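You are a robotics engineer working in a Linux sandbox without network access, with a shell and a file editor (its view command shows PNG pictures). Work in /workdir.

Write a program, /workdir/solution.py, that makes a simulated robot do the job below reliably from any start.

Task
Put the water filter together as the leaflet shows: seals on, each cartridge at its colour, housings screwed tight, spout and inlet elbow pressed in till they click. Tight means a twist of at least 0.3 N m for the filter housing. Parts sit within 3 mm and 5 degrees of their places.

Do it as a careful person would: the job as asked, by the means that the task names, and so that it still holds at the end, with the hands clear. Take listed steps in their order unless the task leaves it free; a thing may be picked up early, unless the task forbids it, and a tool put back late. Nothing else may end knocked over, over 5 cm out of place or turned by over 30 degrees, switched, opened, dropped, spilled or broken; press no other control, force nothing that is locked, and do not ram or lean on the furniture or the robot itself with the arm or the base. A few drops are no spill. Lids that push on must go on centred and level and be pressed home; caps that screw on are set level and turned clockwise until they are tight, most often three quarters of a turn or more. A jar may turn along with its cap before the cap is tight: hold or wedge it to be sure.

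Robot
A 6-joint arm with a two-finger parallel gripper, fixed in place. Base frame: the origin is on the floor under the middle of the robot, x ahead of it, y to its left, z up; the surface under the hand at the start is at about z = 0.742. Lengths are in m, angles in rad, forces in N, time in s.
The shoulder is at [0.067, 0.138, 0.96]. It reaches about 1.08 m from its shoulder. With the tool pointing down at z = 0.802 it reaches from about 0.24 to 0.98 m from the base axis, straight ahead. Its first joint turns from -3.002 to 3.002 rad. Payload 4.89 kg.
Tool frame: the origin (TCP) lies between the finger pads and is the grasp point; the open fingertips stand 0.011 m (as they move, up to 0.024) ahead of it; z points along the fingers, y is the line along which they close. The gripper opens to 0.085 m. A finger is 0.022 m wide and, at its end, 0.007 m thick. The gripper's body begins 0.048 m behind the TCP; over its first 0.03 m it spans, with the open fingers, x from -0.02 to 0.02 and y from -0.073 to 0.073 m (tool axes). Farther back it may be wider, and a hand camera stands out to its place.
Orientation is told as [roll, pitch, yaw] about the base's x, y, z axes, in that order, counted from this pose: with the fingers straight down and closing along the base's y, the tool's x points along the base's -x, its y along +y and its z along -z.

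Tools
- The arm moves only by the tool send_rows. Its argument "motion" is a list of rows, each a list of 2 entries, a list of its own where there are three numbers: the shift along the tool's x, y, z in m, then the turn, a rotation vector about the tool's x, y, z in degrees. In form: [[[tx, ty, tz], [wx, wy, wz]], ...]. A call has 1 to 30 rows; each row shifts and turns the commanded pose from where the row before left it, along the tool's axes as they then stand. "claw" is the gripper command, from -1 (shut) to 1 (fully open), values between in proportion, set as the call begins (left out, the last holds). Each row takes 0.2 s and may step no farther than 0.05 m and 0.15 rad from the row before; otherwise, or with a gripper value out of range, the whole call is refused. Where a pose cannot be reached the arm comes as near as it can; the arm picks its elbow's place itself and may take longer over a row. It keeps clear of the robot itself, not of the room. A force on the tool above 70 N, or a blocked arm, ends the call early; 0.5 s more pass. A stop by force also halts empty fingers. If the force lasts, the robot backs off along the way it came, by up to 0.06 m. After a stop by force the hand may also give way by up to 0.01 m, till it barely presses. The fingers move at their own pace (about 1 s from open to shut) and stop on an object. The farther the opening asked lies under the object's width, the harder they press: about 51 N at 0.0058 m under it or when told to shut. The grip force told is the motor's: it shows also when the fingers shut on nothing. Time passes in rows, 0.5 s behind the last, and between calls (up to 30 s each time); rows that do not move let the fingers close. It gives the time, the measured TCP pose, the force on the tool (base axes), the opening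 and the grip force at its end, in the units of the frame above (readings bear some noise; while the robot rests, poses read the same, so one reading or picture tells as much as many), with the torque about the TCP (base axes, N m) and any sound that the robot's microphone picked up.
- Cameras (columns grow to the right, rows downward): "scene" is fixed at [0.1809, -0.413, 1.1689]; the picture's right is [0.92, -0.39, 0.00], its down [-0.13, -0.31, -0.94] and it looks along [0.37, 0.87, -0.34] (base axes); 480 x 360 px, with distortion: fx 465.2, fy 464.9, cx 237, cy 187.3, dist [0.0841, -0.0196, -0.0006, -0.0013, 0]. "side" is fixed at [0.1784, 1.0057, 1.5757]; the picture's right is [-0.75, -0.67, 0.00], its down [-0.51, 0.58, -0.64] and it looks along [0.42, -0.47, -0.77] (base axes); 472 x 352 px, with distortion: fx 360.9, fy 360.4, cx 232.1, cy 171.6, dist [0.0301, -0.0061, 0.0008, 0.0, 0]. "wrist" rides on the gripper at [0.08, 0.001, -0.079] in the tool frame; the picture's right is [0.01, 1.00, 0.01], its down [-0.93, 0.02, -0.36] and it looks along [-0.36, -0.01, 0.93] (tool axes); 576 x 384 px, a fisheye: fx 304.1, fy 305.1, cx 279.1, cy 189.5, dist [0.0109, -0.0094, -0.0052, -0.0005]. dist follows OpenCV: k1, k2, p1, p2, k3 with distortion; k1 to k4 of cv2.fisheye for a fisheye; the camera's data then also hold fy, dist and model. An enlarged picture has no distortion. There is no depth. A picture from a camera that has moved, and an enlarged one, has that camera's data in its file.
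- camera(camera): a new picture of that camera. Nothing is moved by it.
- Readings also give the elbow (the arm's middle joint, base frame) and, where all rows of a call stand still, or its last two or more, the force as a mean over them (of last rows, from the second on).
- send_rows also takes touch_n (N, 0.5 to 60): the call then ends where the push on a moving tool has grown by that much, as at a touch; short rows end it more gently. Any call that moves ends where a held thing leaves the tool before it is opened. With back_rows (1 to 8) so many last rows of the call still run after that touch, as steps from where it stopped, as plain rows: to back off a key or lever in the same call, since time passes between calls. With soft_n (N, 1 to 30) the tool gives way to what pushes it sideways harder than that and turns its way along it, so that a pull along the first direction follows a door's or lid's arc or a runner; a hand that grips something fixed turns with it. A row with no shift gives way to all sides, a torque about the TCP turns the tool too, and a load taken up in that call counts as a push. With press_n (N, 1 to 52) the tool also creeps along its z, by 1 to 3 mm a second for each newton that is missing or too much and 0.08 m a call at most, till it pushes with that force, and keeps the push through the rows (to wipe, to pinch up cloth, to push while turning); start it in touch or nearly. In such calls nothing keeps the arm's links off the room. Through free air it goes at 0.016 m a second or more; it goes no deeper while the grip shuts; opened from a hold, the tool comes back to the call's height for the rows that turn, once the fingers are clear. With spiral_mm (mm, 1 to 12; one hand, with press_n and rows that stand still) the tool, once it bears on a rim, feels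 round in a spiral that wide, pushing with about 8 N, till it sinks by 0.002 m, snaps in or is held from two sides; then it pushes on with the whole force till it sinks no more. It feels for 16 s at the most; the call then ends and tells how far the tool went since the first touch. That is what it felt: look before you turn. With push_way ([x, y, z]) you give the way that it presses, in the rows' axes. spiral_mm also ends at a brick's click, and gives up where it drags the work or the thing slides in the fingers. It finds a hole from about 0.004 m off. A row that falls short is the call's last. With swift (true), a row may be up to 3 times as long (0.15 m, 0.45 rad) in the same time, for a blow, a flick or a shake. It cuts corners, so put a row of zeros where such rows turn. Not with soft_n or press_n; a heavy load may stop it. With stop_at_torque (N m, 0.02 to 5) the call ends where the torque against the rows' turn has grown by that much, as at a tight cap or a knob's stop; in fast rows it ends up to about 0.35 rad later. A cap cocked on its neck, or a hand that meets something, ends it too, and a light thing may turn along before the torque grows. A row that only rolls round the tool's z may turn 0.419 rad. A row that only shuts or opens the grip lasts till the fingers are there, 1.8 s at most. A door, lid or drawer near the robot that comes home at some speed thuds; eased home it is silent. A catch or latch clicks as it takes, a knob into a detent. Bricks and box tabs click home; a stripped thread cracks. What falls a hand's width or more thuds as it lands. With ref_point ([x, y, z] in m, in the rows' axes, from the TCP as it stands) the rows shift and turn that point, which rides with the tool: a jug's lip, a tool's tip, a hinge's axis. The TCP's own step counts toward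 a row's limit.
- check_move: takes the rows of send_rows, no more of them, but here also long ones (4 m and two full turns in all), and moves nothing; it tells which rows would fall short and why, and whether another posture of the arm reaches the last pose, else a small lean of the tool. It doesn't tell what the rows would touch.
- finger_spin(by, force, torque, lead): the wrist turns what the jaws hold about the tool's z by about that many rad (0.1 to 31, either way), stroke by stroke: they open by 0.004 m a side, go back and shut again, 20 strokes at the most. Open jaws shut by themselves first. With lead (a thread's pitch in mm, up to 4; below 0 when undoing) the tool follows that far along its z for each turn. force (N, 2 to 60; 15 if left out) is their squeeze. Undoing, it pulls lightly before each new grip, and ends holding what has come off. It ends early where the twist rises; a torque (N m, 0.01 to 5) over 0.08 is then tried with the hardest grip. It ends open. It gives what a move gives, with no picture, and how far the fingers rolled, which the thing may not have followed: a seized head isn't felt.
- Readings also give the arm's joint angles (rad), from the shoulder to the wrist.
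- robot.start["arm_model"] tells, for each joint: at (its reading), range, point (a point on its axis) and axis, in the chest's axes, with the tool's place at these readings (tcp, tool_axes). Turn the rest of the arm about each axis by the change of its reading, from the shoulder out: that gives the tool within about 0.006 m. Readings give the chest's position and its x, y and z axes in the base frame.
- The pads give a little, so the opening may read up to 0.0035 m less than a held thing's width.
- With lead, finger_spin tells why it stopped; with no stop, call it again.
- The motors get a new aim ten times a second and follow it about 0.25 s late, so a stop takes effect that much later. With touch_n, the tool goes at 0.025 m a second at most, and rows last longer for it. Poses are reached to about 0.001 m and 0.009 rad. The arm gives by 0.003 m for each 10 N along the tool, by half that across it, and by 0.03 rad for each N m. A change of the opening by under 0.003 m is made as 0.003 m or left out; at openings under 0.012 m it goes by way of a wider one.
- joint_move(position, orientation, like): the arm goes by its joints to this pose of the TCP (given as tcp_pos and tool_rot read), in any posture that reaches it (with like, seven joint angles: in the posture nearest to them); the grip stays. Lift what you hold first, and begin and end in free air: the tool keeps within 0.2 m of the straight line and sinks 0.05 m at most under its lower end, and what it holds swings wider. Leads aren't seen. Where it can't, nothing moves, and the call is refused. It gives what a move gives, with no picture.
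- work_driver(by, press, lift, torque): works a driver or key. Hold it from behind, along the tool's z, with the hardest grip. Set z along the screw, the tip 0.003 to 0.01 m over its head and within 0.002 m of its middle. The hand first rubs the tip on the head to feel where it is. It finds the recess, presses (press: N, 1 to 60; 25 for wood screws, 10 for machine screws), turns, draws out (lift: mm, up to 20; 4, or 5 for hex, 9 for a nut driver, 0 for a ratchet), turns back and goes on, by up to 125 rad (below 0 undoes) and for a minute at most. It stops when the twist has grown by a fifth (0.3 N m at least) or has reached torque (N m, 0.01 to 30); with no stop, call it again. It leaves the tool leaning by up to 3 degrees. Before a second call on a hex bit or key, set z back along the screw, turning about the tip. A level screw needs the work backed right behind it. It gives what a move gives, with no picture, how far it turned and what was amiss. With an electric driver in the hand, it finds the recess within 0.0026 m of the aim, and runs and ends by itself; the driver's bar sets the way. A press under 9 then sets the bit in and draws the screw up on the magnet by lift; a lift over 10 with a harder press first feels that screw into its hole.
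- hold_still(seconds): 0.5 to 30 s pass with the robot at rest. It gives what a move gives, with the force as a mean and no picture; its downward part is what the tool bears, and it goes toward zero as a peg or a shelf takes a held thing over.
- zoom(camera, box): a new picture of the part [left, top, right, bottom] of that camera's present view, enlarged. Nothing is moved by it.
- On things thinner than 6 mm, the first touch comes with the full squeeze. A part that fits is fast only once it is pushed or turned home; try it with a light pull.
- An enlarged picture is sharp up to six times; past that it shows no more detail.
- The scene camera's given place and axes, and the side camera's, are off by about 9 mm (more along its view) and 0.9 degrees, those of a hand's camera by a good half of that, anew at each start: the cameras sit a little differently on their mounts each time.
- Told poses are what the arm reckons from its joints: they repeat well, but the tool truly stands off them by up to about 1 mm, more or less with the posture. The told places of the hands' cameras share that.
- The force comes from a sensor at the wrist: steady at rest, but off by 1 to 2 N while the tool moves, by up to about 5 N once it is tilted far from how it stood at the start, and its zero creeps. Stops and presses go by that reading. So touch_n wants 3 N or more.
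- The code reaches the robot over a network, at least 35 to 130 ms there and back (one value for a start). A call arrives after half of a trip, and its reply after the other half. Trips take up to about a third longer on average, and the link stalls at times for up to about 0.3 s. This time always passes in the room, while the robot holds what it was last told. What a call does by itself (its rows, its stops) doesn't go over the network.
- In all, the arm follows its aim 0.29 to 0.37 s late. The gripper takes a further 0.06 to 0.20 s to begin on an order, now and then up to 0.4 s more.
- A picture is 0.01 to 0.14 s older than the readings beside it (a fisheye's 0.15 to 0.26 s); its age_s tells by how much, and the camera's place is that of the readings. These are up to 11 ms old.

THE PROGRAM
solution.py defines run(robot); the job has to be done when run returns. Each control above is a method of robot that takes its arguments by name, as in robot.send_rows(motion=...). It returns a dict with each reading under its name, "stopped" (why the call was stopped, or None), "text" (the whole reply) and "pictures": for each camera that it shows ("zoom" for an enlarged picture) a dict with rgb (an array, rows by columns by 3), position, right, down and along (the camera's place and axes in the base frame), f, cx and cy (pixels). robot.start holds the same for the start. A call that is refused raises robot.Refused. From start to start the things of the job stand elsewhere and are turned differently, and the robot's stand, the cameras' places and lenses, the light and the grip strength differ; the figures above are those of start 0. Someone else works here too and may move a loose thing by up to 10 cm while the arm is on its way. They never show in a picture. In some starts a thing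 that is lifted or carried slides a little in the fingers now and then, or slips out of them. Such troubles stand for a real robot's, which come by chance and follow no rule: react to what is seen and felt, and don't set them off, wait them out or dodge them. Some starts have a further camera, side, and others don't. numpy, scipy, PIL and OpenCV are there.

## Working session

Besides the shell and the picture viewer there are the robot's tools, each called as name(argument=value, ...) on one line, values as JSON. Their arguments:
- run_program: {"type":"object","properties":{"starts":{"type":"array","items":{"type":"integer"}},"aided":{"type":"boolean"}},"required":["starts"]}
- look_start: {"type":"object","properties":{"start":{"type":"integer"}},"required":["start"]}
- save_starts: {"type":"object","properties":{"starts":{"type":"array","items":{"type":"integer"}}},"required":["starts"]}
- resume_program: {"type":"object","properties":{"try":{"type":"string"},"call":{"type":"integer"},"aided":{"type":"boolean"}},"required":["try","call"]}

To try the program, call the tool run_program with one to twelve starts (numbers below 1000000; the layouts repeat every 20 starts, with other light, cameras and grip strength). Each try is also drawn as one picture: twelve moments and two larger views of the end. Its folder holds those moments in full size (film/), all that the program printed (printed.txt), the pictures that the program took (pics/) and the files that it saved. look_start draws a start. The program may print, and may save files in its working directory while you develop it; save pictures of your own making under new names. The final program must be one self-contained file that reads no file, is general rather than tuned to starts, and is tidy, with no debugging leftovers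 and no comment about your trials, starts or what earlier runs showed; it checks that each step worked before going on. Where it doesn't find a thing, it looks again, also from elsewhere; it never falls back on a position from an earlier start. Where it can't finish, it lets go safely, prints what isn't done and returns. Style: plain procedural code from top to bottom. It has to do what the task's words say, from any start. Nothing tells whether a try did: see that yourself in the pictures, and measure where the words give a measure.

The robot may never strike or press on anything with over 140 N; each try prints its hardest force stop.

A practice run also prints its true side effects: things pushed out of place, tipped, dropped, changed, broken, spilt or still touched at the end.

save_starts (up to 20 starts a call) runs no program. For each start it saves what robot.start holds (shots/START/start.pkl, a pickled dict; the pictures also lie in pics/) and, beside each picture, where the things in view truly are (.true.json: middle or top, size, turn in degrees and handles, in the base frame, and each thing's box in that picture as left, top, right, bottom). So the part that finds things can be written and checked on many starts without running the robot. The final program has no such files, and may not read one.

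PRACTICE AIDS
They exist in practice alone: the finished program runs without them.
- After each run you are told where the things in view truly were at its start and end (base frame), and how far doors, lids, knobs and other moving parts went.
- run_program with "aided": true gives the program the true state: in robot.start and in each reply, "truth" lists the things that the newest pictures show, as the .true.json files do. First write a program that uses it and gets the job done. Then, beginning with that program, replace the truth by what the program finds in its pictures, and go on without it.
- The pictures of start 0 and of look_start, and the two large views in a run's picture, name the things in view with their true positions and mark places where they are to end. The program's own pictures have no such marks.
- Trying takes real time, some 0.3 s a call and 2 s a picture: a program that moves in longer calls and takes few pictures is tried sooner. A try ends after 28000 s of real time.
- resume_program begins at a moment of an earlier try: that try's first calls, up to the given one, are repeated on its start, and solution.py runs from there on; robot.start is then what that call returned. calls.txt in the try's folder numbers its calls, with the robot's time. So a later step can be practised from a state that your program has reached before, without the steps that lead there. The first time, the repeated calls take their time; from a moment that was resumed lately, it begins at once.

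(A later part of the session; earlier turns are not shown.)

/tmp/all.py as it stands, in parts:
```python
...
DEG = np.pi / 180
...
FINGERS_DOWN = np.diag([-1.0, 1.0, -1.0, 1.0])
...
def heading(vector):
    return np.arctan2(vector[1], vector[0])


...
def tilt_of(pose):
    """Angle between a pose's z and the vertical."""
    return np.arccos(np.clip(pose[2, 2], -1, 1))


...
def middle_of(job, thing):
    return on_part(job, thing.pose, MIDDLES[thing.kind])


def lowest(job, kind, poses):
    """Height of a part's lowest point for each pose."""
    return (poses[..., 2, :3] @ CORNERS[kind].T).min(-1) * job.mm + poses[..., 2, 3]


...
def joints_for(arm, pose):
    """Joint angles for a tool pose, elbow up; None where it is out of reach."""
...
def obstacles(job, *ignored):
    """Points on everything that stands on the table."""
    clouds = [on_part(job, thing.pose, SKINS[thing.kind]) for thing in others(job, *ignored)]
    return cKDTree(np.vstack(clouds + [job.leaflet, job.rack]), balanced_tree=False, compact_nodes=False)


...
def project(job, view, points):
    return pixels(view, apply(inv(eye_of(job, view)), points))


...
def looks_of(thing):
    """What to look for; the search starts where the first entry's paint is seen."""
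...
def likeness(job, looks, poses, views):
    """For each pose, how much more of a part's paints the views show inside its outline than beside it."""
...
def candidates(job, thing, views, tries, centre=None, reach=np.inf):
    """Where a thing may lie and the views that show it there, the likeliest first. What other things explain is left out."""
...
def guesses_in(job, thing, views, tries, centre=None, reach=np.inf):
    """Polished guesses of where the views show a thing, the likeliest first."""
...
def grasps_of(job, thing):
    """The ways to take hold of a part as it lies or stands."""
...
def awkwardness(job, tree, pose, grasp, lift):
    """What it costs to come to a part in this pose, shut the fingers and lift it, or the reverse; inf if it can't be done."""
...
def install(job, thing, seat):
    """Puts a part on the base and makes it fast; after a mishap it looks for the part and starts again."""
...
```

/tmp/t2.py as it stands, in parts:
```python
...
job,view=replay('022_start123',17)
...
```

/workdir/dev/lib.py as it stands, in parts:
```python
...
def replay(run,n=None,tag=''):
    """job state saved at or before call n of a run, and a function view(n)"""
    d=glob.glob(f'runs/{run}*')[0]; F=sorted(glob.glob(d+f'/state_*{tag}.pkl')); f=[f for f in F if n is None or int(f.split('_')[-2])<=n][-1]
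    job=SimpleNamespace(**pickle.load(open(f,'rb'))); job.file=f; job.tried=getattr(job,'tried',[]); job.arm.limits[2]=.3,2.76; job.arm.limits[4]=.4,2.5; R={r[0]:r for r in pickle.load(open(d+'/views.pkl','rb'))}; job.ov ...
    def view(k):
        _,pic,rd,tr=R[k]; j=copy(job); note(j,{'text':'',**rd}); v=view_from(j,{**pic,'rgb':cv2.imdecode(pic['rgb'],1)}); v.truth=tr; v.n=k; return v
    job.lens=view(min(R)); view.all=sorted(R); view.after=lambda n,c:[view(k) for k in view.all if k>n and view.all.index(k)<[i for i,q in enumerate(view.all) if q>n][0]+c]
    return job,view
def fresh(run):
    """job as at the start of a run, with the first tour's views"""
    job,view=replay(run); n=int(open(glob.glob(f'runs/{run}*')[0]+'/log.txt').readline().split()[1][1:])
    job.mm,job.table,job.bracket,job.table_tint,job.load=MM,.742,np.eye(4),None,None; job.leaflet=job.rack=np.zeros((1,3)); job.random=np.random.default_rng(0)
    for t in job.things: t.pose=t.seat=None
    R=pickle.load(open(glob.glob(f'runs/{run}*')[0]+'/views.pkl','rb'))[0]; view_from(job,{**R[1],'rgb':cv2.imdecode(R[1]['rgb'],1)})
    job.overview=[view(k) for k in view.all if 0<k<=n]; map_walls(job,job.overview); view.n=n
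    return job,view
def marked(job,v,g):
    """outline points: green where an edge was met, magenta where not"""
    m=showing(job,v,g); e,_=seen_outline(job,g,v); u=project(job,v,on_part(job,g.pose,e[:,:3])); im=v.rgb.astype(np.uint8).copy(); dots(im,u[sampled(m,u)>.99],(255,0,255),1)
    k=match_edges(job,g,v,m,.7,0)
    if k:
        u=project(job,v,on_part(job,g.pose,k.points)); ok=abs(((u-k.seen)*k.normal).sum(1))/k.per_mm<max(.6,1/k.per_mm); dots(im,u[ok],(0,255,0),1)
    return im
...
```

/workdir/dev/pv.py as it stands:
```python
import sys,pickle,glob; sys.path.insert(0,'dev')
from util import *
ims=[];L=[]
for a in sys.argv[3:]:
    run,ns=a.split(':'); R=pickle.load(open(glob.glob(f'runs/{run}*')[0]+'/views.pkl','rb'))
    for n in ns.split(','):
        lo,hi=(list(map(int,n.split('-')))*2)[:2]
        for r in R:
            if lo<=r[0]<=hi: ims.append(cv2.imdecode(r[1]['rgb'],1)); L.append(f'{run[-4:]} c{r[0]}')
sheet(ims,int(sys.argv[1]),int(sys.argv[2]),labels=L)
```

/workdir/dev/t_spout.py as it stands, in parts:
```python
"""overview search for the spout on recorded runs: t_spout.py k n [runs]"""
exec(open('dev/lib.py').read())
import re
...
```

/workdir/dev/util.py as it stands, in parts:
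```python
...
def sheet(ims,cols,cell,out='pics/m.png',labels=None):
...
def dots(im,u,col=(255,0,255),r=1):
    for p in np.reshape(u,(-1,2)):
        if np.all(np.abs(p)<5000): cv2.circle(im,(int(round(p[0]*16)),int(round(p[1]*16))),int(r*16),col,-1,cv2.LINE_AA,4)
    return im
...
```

View /workdir/pics/m.png

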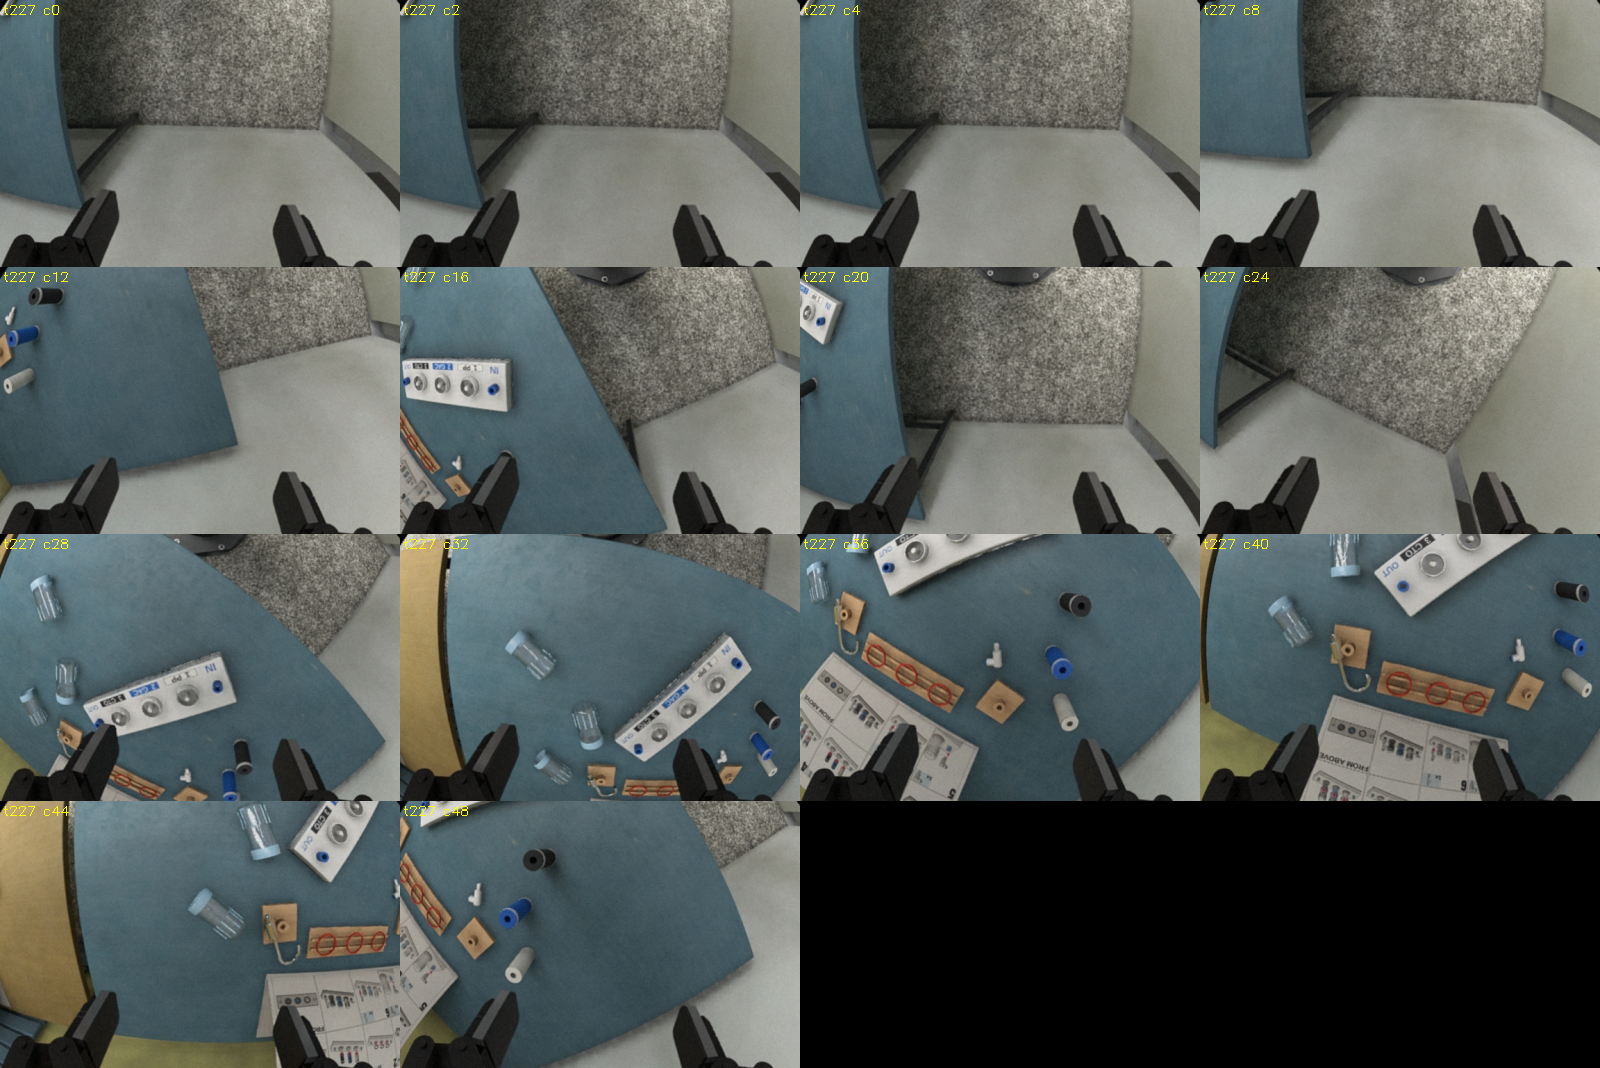

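```bash
cd /workdir; cat > /tmp/a.py <<'E'
exec(open('dev/lib.py').read())
for d in sorted(glob.glob('runs/03[479]_start*')):
    try: job,view=replay(d[5:],400,'survey')
    except Exception as e: print(d,e); continue
    print(d[5:],np.round(job.table_tint,2),np.round(job.white,2),np.round(job.middle,2),np.round(job.base.pose[:2,3],2),open(d+'/log.txt').readline().strip())
E
python /tmp/a.py; ls shots | tr '\n' ' '
```

```text
034_start200 [-0.27  0.11  4.9 ] [ 0.27 -0.11  0.68] [0.56 0.42] [0.57 0.52] 23 c26 tour 0.48 7
034_start201 [-0.18 -0.02  4.82] [ 0.22 -0.    0.84] [0.62 0.09] [0.55 0.13] 27 c30 tour 0.48 8
034_start202 [-0.24 -0.05  4.59] [0.26 0.01 0.75] [ 0.64 -0.11] [ 0.62 -0.01] 32 c34 tour 0.48 9
034_start203 [-0.3  -0.14  4.48] [0.3  0.05 0.83] [0.54 0.15] [0.44 0.13] 30 c34 tour 0.48 9
034_start204 [-0.23  0.07  4.61] [ 0.26 -0.07  0.91] [0.74 0.13] [0.67 0.19] 30 c30 tour 0.48 8
034_start205 [-0.24  0.04  4.48] [ 0.26 -0.06  0.99] [ 0.38 -0.58] [ 0.38 -0.46] 29 c30 tour 0.48 8
034_start206 [-0.25  0.03  4.52] [ 0.25 -0.01  0.73] [0.57 0.19] [0.46 0.16] 33 c34 tour 0.48 9
034_start207 [-0.33 -0.06  4.62] [0.33 0.06 0.84] [ 0.32 -0.59] [ 0.33 -0.53] 29 c30 tour 0.48 8
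034_start208 [-0.19  0.08  4.84] [ 0.23 -0.15  0.59] [0.57 0.05] [0.5  0.07] 34 c34 tour 0.48 9
034_start209 [-0.34  0.02  4.3 ] [ 0.28 -0.07  0.83] [ 0.52 -0.36] [ 0.55 -0.28] 35 c38 tour 0.48 10
037_start210 [-0.26 -0.1   4.45] [0.32 0.04 0.68] [0.51 0.31] [0.39 0.19] 30 c30 tour 0.48 8
037_start211 [-0.28  0.12  4.32] [ 0.3  -0.11  1.  ] [ 0.65 -0.05] [ 0.44 -0.06] 30 c34 tour 0.48 9
037_start212 [-0.31 -0.07  4.54] [0.24 0.01 0.79] [0.59 0.27] [0.49 0.27] 24 c26 tour 0.48 7
037_start213 [-0.31 -0.18  4.52] [0.36 0.08 0.84] [0.57 0.37] [0.52 0.5 ] 30 c30 tour 0.48 8
037_start214 [-0.32 -0.15  4.57] [0.4  0.08 0.8 ] [ 0.69 -0.19] [ 0.68 -0.08] 30 c34 tour 0.48 9
037_start215 [-0.29 -0.09  4.28] [0.33 0.   1.01] [ 0.57 -0.1 ] [0.58 0.11] 31 c34 tour 0.48 9
037_start216 [-0.33 -0.11  4.63] [0.31 0.04 0.84] [ 0.66 -0.06] [0.59 0.01] 32 c34 tour 0.48 9
037_start217 [-0.39 -0.11  4.3 ] [ 0.33 -0.02  0.9 ] [0.55 0.09] [0.47 0.16] 27 c31 tour 0.48 8
037_start218 [-0.28  0.    4.21] [ 0.25 -0.12  1.05] [ 0.73 -0.03] [0.58 0.03] 32 c34 tour 0.48 9
037_start219 [-0.28  0.01  4.75] [ 0.24 -0.03  0.72] [ 0.63 -0.04] [0.56 0.05] 30 c34 tour 0.48 9
039_start220 [-0.21 -0.08  4.46] [0.23 0.04 0.95] [0.55 0.4 ] [0.57 0.52] 25 c26 tour 0.48 7
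039_start221 [-0.28  0.01  4.81] [ 0.29 -0.08  0.78] [0.66 0.15] [0.55 0.13] 27 c30 tour 0.48 8
039_start223 [-0.24 -0.07  4.33] [0.31 0.07 0.76] [0.53 0.13] [0.44 0.13] 26 c30 tour 0.48 8
039_start224 [-0.44 -0.12  4.46] [0.39 0.08 0.91] [0.69 0.08] [0.67 0.19] 30 c30 tour 0.48 8
039_start226 [-0.3  -0.07  4.87] [0.28 0.03 0.66] [0.56 0.25] [0.46 0.16] 29 c30 tour 0.48 8
039_start227 [-0.02 -0.04  4.89] [ 0.09 -0.03  0.34] [ 0.31 -0.6 ] [ 0.33 -0.53] 1 c2 tour 0.48 1
039_start229 [-0.39 -0.06  4.32] [ 0.34 -0.05  0.99] [ 0.54 -0.37] [ 0.55 -0.28] 34 c38 tour 0.48 10
039_start237 [-0.27 -0.    4.11] [ 0.28 -0.02  1.13] [0.54 0.07] [0.47 0.16] 31 c34 tour 0.48 9
039_start238 [-0.21  0.07  4.58] [ 0.3  -0.1   0.81] [ 0.7  -0.06] [0.58 0.03] 28 c30 tour 0.48 8
039_start239 [-0.35 -0.13  4.51] [0.36 0.04 0.98] [ 0.64 -0.05] [0.56 0.05] 30 c34 tour 0.48 9
0 1 10 1008 11 12 13 14 15 16 17 18 19 2 20 21 28 3 4 5 6 7 8 9 
```

```bash
cd /workdir; cut -c1-230 runs/039_start238/log.txt | head -20; grep -n -A12 "== housing" runs/039_start238/log.txt | cut -c1-230| head -40; python dev/pv.py 3 520 039_start238:0-30
```

```text
  28 c30 tour 0.48 8
  80 c63 base (583.7 25.2 787.6) t0 mm 1.067 ('white', 'blue', 'black') 
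 123 c75 measure elbow True 0.88 (821.4 89.3 774.3) t91 moved 1.4 
 158 c99 measure housing True 0.61 (241.1 -331.0 863.8) t114 moved 77.5 
 177 c111 measure spout True 0.79 (938.1 -219.6 762.9) t93 moved 1.0 
 177 c111 survey [('bas', 0.91), ('hol', 0.74), ('hol', 0.7), ('sea', 0.67), ('sea', 0.66), ('sea', 0.65), ('car', 0.64), ('car', 0.81), ('car', 0.92), ('elb', 0.88), ('hou', 0.66), ('hou', 0.71), ('hou', 0.61), ('spo', 0.79)]
 177 c111 == seal real 628
 191 c119 measure seal True 0.95 (838.4 -81.1 765.7) t1 moved 1.7 
 191 c120 take seal w 7 cost 0.0 tilt 0 awk 2.4
 209 c130   taken dz 0.5 open 4.8
 214 c134   base moved False 0.69 161 [0.9 0.8 0. ]
 215 c136   ring [ 4.9 -1.1] 
 220 c140   seated (0.0 -0.2 19.9) t0 [-0.1, 0.0, 1.7]
 253 c165   seal (flat)
 253 c165 == seal real 715
 262 c173 measure seal True 0.97 (828.9 -161.1 766.3) t0 moved 2.1 
 262 c174 take seal w 7 cost 0.0 tilt 0 awk 2.1
 286 c186   taken dz 1.1 open 4.8
 292 c190   base moved False 0.88 128 [1.  0.4 0. ]
 293 c192   ring [2.9 4.5] 
63: 676 c464 == housing real 1316
64- 685 c472 measure housing True 0.76 (623.6 -272.4 778.0) t90 moved 2.2 
65- 685 c473 take housing w 57 cost 0.0 tilt 45 awk 1.2
66- 685 c475    ! [] stopped in row 11: the force on the tool passed its limit at 77 N (the readings are from after the stop)
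67- 690 c475 MISHAP stopped in row 11: the force on the tool passed its limit at 77 N (the readings are from after the stop) ['bring', 'take', 'travel', 'follow'] (556.4 -376.7 844.3) t139 0.076 [-2.1, -0.5, 6.2]
68- 704 c485   base 0.97 moved 0.0 0.0deg 
69- 714 c493 measure housing True 0.77 (623.3 -272.4 778.4) t90 moved 0.5 
70- 714 c494 take housing w 57 cost 0.6 tilt 45 awk 1.2
71- 720 c498    ! [] stopped in row 1: the force on the tool passed its limit at 90 N (the readings are from after the stop)
72- 721 c498 MISHAP stopped in row 1: the force on the tool passed its limit at 90 N (the readings are from after the stop) ['bring', 'take', 'settle', 'slide', 'follow'] (568.3 -360.3 825.4) t138 0.0692 [-0.5, -1.1, 2.5]
73- 736 c508   base 0.97 moved 0.1 0.1deg 
74- 745 c516 measure housing True 0.83 (623.4 -272.2 777.8) t90 moved 0.6 
75- 745 c517 take housing w 57 cost 0.0 tilt 45 awk 2.0
```

View /workdir/pics/m.png

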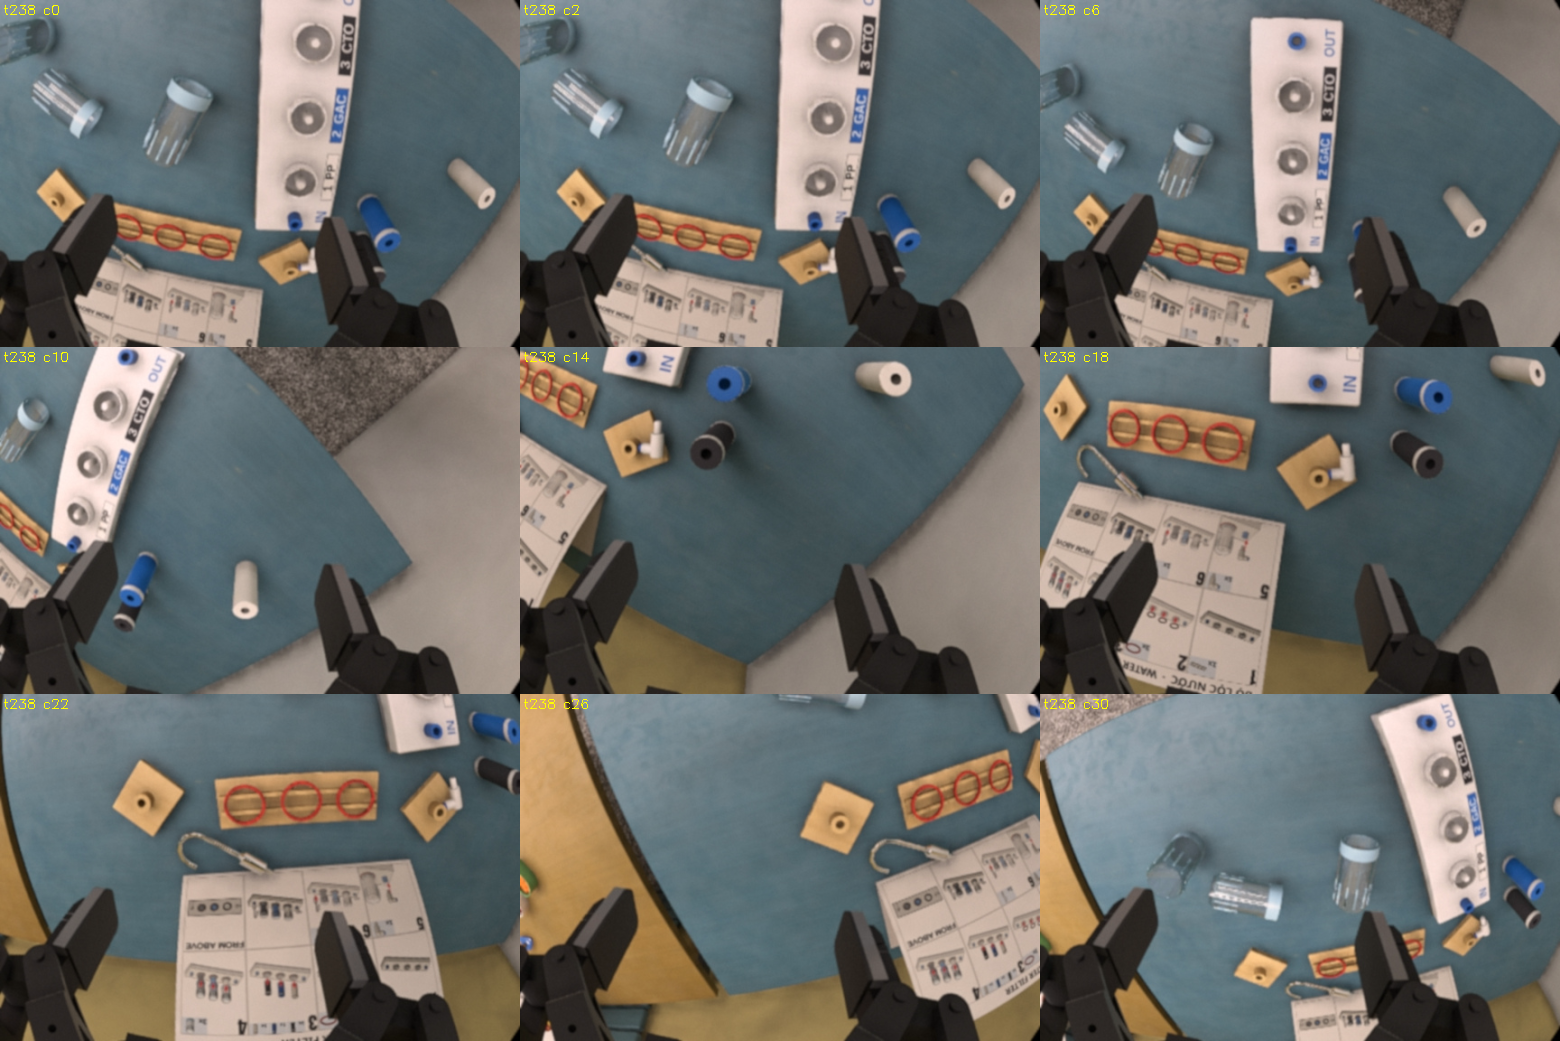

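```bash
cd /workdir; cat > /tmp/a.py <<'E'
exec(open('dev/lib.py').read())
job,view=replay('039_start238',83,'measure')
print(job.file)
job.overview=[view(k) for k in view.all if 0<k<=30]
H=[t for t in job.things if t.kind=='housing']
for t in H: print(None if t.pose is None else (np.round(middle_of(job,t),3),tilt_of(t.pose)/DEG,t.support))
th=H[2]; th.pose=None
for g,b in candidates(job,th,job.overview,12): print('cand',np.round(middle_of(job,g),3),'%.0f %.2f low %.0f'%(tilt_of(g.pose)/DEG,g.support,1e3*(lowest(job,g.kind,g.pose)-job.table)),likeness(job,looks_of(g),g.pose[None],b))
for g in islice(guesses_in(job,th,job.overview,12),6): print('guess',np.round(middle_of(job,g),3),'%.0f %.2f low %.0f'%(tilt_of(g.pose)/DEG,g.support,1e3*(lowest(job,g.kind,g.pose)-job.table)))
job2,_=replay('039_start238',111,'install'); F=[t for t in job2.things if t.kind=='housing'][2]; print(lowest(job,'housing',F.pose)-job.table)
V=[view(k) for k in view.all if 75<k<=99]
sheet([marked(job,v,F) for v in V],3,400)
E
python /tmp/a.py
```

```text
runs/039_start238/state_0075_measure.pkl
(array([ 0.593, -0.321,  0.777]), np.float64(89.41103923415042), np.float64(0.6588720770288858))
(array([ 0.617, -0.142,  0.777]), np.float64(89.31249872531365), np.float64(0.714064914992272))
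(array([ 0.304, -0.28 ,  0.809]), np.float64(94.71167853256773), np.float64(0.19553072625698323))
cand [ 0.489 -0.382  0.791] 179 0.52 low -14 [0.26863542]
cand [ 0.489 -0.379  0.789] 177 0.47 low -17 [0.25987205]
cand [ 0.422 -0.015  0.805] 171 0.26 low -3 [0.03070844]
cand [ 0.488 -0.38   0.775] 90 0.23 low -3 [0.25296238]
cand [ 0.49  -0.382  0.78 ] 95 0.21 low -1 [0.26341784]
cand [ 0.49  -0.385  0.773] 86 0.21 low -10 [0.25362077]
cand [ 0.49  -0.385  0.772] 86 0.21 low -10 [0.2573976]
cand [ 0.407 -0.017  0.806] 167 0.20 low -3 [0.04603728]
cand [ 0.296 -0.493  0.779] 90 0.06 low 1 [0.17199905]
cand [ 0.294 -0.493  0.779] 90 0.06 low 1 [0.1565524]
cand [ 0.312 -0.268  0.812] 22 0.01 low 0 [0.31379142]
cand [ 0.319 -0.289  0.809] 10 0.00 low 0 [0.2637578]
guess [ 0.488 -0.378  0.818] 174 0.72 low 11
guess [ 0.497 -0.41   0.794] 94 0.44 low 14
guess [ 0.498 -0.412  0.793] 93 0.45 low 14
guess [ 0.497 -0.411  0.794] 93 0.44 low 15
guess [ 0.302 -0.484  0.782] 87 0.12 low 1
guess [ 0.286 -0.489  0.776] 90 0.11 low -3
0.04626023002660973
```

View /workdir/pics/m.png

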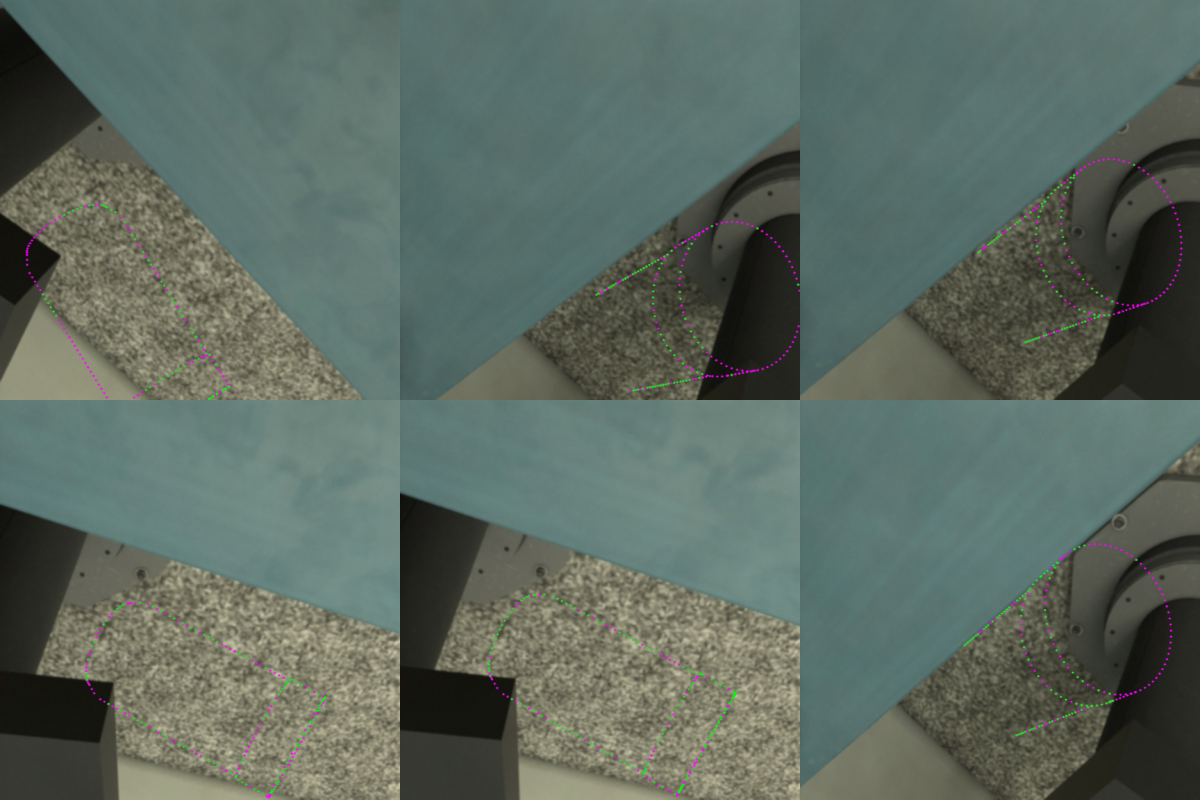

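```bash
cd /workdir; grep -A14 "== elbow" runs/039_start229/log.txt | cut -c1-200; echo; grep -A12 "== elbow" runs/034_start209/log.txt | cut -c1-200; echo; grep -A12 "== elbow" runs/030_start149/log.txt | cut -c1-200; grep "measure housing" runs/037_start218/log.txt; python dev/pv.py 3 500 039_start229:748-763
```

```text
1245 c750 == elbow real 2844
1258 c762 measure elbow True 0.89 (922.6 -423.7 765.4) t90 moved 0.7 
1258 c763 aside elbow
1258 c763 MISHAP the hand cannot get at the elbow ['bring', 'put_aside', 'drag_out'] (850.3 -454.5 975.4) t168 0.0 [0.3, -0.8, -0.3]
1272 c773   base 0.96 moved 0.3 0.1deg 
1283 c785 measure elbow True 0.91 (922.7 -423.8 765.9) t90 moved 0.5 
1283 c786 aside elbow
1283 c786 MISHAP the hand cannot get at the elbow ['bring', 'put_aside', 'drag_out'] (752.7 -422.7 941.9) t139 0.0 [0.4, -1.5, 0.0]
1297 c796   base 0.97 moved 0.1 -0.1deg 
1309 c808 measure elbow True 0.90 (922.8 -423.6 765.6) t90 moved 0.3 
1309 c809 aside elbow
1309 c809 MISHAP the hand cannot get at the elbow ['bring', 'put_aside', 'drag_out'] (752.8 -422.6 940.7) t139 0.0 [0.2, -1.1, 0.1]
1322 c819   base 0.97 moved 0.2 0.0deg 
1334 c831 measure elbow True 0.91 (922.4 -423.7 766.2) t90 moved 0.7 
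1334 c832 aside elbow


1394 c881 == elbow real 4522
1404 c893 measure elbow True 0.94 (922.2 -423.9 766.0) t90 moved 0.1 err[ 0.2 -0.   0.2]
1404 c894 aside elbow
1404 c894 take elbow w 53 cost 1.2 tilt 20 awk 0.8
1445 c905   taken dz -0.5 open 52.8
1468 c922 measure elbow True 0.93 (788.8 -60.3 750.8) t90 moved 0.6 err[0.7 0.1 0.1]
1468 c922 take elbow w 37 cost 0.0 tilt 45 awk 1.6
1487 c935   taken dz -1.5 open 37.2
1487 c935   INJECT [ 0.2  3.8 -1.4]
1494 c940   base moved False 0.69 75 [-0.6 -0.3 -0. ]
1494 c940   in hand err[-0.9 -4.1  2.3] lean 45
1508 c949    bears [ 0.4 -0.1 18.5] [-1.6  3.  12.5] at [-2.6  6.9]
1521 c959    bears [ 0.6 -0.4 18.3] [-1.1  0.2 13.9] at [-1.4 10.5]
 150 c87 measure housing True 0.72 (489.6 -379.3 749.7) t0 moved 4.9 
```

View /workdir/pics/m.png

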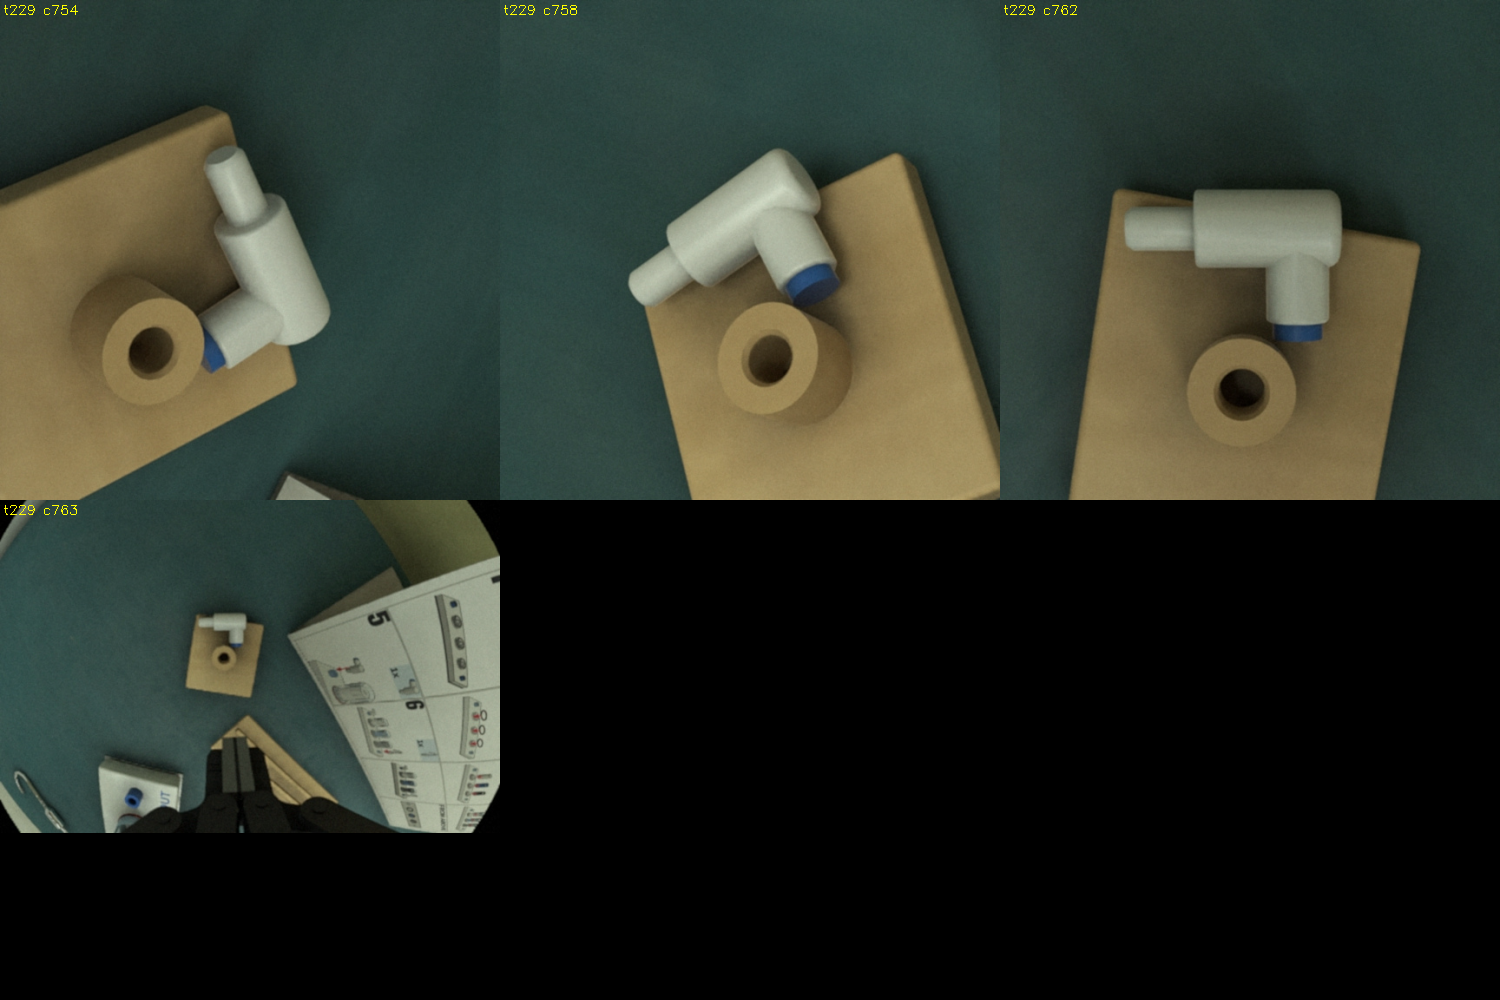

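```bash
cd /workdir; cat > /tmp/a.py <<'E'
exec(open('dev/lib.py').read())
ims=[]
for run,n in (('039_start229',763),('030_start149',894)):
    job,view=replay(run,n,'aside')
    th=[t for t in job.things if t.kind=='elbow'][0]
    print(run,job.table,job.arm.shoulder,job.mm)
    for t in job.things:
        if t.kind=='holder': print(np.round(t.pose[:3,3],3),heading(t.pose[:3,0])/DEG,tilt_of(t.pose)/DEG,t.support)
    def rep(tag,j):
        tree=obstacles(j,th); R=sorted((awkwardness(j,tree,th.pose,g,.04)+g.cost,round(g.width*1e3),round(tilt_of(th.pose@g.pose@FINGERS_DOWN)/DEG)) for g in grasps_of(j,th))
        print(tag,[(round(a,1),b,c) for a,b,c in R[:5]])
    rep('all',job)
    j=copy(job); j.leaflet=np.zeros((1,3)); rep('no leaflet',j)
    j=copy(job); j.walls=np.zeros((0,3)); rep('no walls',j)
    j=copy(job); j.rack=np.zeros((1,3)); rep('no rack',j)
    j=copy(job); j.things=[t for t in job.things if t.kind!='holder']; rep('no holder',j)
    print('reachable',sorted({(round(g.width*1e3),round(tilt_of(th.pose@g.pose@FINGERS_DOWN)/DEG)) for g in grasps_of(job,th) if joints_for(job.arm,th.pose@g.pose) is not None}))
    v=view(n); im=v.rgb.astype(np.uint8).copy(); dots(im,project(job,v,job.leaflet[job.leaflet[:,2]<job.table+.001]),(255,0,255),.7); dots(im,project(job,v,job.rack),(0,255,0),.5); ims.append(im)
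sheet(ims,2,700)
E
python /tmp/a.py
```

```text
039_start229 0.7411869847598114 [0.0599 0.     0.9601] 0.0010614986337196372
[ 0.54  -0.605  0.742] 30.269034100571723 1.2559916978356853 0.7271540469973891
[ 0.878 -0.446  0.775] -12.227250342117882 179.99999879258172 0.5653409090909091
all [(inf, 16, 0), (inf, 16, 0), (inf, 16, 0), (inf, 16, 0), (inf, 16, 10)]
no leaflet [(inf, 16, 0), (inf, 16, 0), (inf, 16, 0), (inf, 16, 0), (inf, 16, 10)]
no walls [(inf, 16, 0), (inf, 16, 0), (inf, 16, 0), (inf, 16, 0), (inf, 16, 10)]
no rack [(inf, 16, 0), (inf, 16, 0), (inf, 16, 0), (inf, 16, 0), (inf, 16, 10)]
no holder [(np.float64(0.3), 37, 21), (np.float64(0.3), 37, 21), (np.float64(0.4), 37, 26), (np.float64(0.4), 37, 26), (np.float64(0.6), 37, 31)]
reachable [(16, 35), (16, 40), (16, 45), (16, 50), (16, 55), (16, 60), (19, 45), (19, 50), (19, 55), (37, 21), (37, 26), (37, 31), (37, 36), (37, 40), (37, 45), (37, 50), (37, 55), (37, 60), (53, 20), (53, 25), (53, 30), (53, 35), (53, 40), (53, 45), (53, 50), (53, 55), (53, 60)]
030_start149 0.7411571856126585 [0.06   0.     0.9599] 0.0010616988522473816
[ 0.538 -0.605  0.742] -149.9833488422389 0.676014469207763 0.7416107382550335
[ 0.881 -0.45   0.74 ] -101.90583756945134 0.8923977310418237 0.8545081967213115
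all [(np.float64(2.0), 53, 20), (np.float64(2.0), 53, 20), (np.float64(2.2), 53, 25), (np.float64(2.2), 53, 25), (np.float64(2.3), 53, 30)]
no leaflet [(np.float64(2.0), 53, 20), (np.float64(2.0), 53, 20), (np.float64(2.2), 53, 25), (np.float64(2.2), 53, 25), (np.float64(2.3), 53, 30)]
no walls [(np.float64(2.0), 53, 20), (np.float64(2.0), 53, 20), (np.float64(2.2), 53, 25), (np.float64(2.2), 53, 25), (np.float64(2.3), 53, 30)]
no rack [(np.float64(2.0), 53, 20), (np.float64(2.0), 53, 20), (np.float64(2.2), 53, 25), (np.float64(2.2), 53, 25), (np.float64(2.3), 53, 30)]
no holder [(np.float64(0.4), 37, 26), (np.float64(0.4), 37, 26), (np.float64(0.6), 37, 30), (np.float64(0.6), 37, 30), (np.float64(0.8), 37, 35)]
reachable [(16, 35), (16, 40), (16, 45), (16, 50), (16, 55), (16, 60), (19, 45), (19, 50), (19, 55), (37, 26), (37, 30), (37, 35), (37, 40), (37, 45), (37, 50), (37, 55), (37, 60), (53, 20), (53, 25), (53, 30), (53, 35), (53, 40), (53, 45), (53, 50), (53, 55), (53, 60)]
```

View /workdir/pics/m.png

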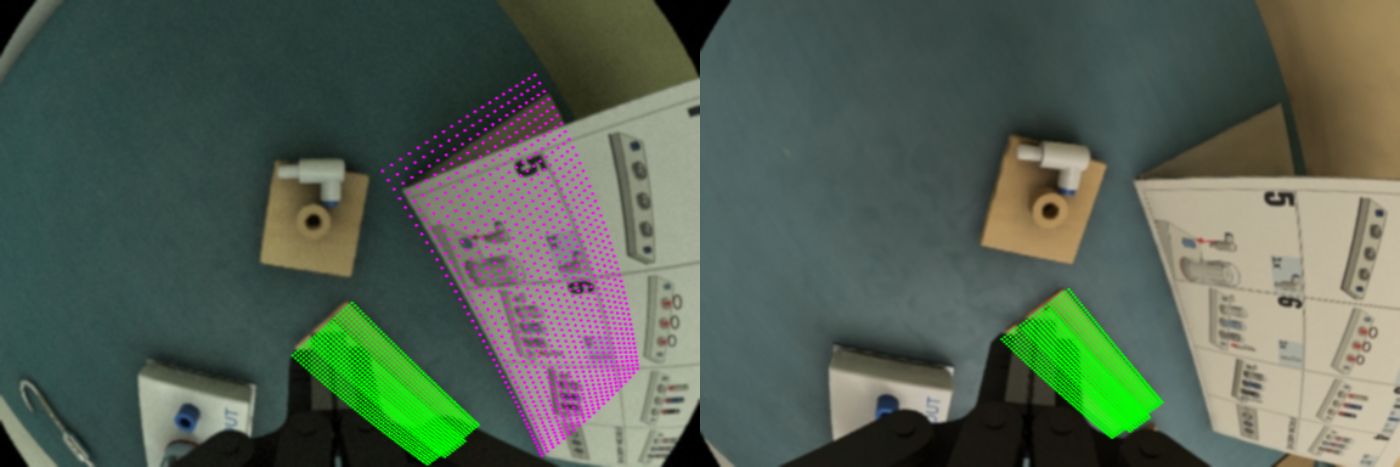

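```bash
cd /workdir; cat > /tmp/a.py <<'E'
exec(open('dev/lib.py').read())
for d in sorted(glob.glob('runs/03[0479]_start*'),key=lambda d:(int(d.split('start')[1])%20,d)):
    F=sorted(glob.glob(d+'/state_*install.pkl'))
    if not F: continue
    j=pickle.load(open(F[0],'rb'))
    H=sorted([t for t in j['things'] if t.kind=='holder' and t.pose is not None],key=lambda t:t.pose[1,3])
    print(d[5:],[(int(t.pose[0,3]*1e3),int(t.pose[1,3]*1e3),round(heading(t.pose[:3,0])/DEG)%180,round(tilt_of(t.pose)/DEG),round(float(t.support),2)) for t in H],'measured' if 'measure holder' in open(d+'/log.txt').read() else '')
E
python /tmp/a.py; grep holder runs/039_start229/log.txt | cut -c1-150
```

```text
030_start140 [(586, 67, 96, 0, 0.73), (752, 784, 96, 180, 0.64)] 
039_start220 [(586, 67, 96, 0, 0.78), (754, 784, 95, 180, 0.66)] 
034_start201 [(800, -71, 98, 3, 0.65), (838, 327, 82, 1, 0.7)] 
039_start221 [(801, -72, 97, 2, 0.67), (840, 327, 82, 0, 0.71)] 
034_start202 [(841, -156, 30, 1, 0.7), (908, 147, 107, 0, 0.77)] 
030_start143 [(671, -150, 121, 0, 0.74), (747, 67, 103, 2, 0.76)] 
034_start203 [(670, -150, 120, 0, 0.72), (746, 66, 103, 0, 0.77)] 
039_start223 [(670, -150, 121, 0, 0.7), (747, 67, 104, 0, 0.76)] 
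030_start144 [(605, -216, 133, 0, 0.77), (871, -20, 125, 0, 0.77)] measured
034_start204 [(603, -216, 133, 1, 0.82), (870, -21, 125, 0, 0.8)] measured
039_start224 [(604, -216, 134, 0, 0.72), (866, -21, 35, 180, 0.51)] measured
030_start145 [(398, -810, 69, 0, 0.75), (686, -499, 87, 1, 0.65)] 
034_start205 [(398, -812, 69, 0, 0.76), (685, -501, 87, 0, 0.67)] 
034_start206 [(773, 41, 116, 0, 0.71), (688, 458, 67, 0, 0.71)] 
039_start226 [(772, 41, 116, 1, 0.73), (687, 457, 68, 0, 0.73)] 
030_start147 [(211, -793, 12, 0, 0.72), (594, -736, 3, 0, 0.7)] 
034_start207 [(208, -792, 11, 1, 0.67), (591, -737, 3, 0, 0.7)] 
039_start227 [(210, -792, 12, 0, 0.73), (593, -735, 3, 0, 0.67)] 
034_start208 [(721, -151, 60, 0, 0.71), (785, 344, 33, 0, 0.75)] 
030_start149 [(538, -604, 30, 1, 0.74), (881, -450, 78, 1, 0.85)] measured
034_start209 [(539, -604, 30, 0, 0.75), (878, -445, 168, 180, 0.62)] measured
039_start229 [(539, -605, 30, 1, 0.73), (877, -446, 168, 180, 0.57)] measured
037_start210 [(723, 105, 61, 0, 0.77), (601, 561, 49, 180, 0.66)] measured
030_start151 [(712, -261, 94, 0, 0.7), (760, 116, 98, 0, 0.74)] 
037_start211 [(713, -262, 94, 0, 0.79), (761, 116, 98, 1, 0.78)] 
030_start152 [(784, 121, 108, 0, 0.73), (722, 501, 71, 0, 0.73)] 
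037_start212 [(784, 123, 108, 1, 0.7), (720, 503, 71, 1, 0.72)] measured
037_start213 [(752, 165, 103, 0, 0.79), (789, 598, 127, 180, 0.71)] 
037_start214 [(816, -360, 58, 0, 0.73), (887, 85, 104, 1, 0.79)] 
037_start215 [(841, -184, 87, 0, 0.74), (962, 207, 103, 0, 0.63)] measured
037_start216 [(828, -267, 81, 0, 0.75), (931, 146, 94, 1, 0.85)] measured
030_start137 [(728, -128, 80, 0, 0.74), (780, 250, 92, 0, 0.74)] 
037_start217 [(726, -129, 79, 2, 0.72), (780, 250, 92, 0, 0.75)] measured
039_start237 [(725, -129, 80, 0, 0.75), (779, 249, 92, 0, 0.74)] 
030_start138 [(778, -381, 39, 0, 0.72), (871, 57, 39, 1, 0.7)] 
039_start238 [(778, -382, 39, 0, 0.74), (872, 57, 39, 1, 0.7)] 
030_start139 [(837, -248, 80, 1, 0.71), (807, 174, 90, 0, 0.73)] 
037_start219 [(837, -248, 80, 1, 0.7), (808, 173, 90, 0, 0.73)] 
039_start239 [(837, -248, 80, 0, 0.68), (808, 173, 90, 0, 0.73)] 
 150 c95 measure holder False 0.42 (878.6 -445.1 743.2) t4 moved 6.3 
 164 c103 measure holder True 0.57 (877.6 -446.5 775.2) t180 moved 35.8 
```

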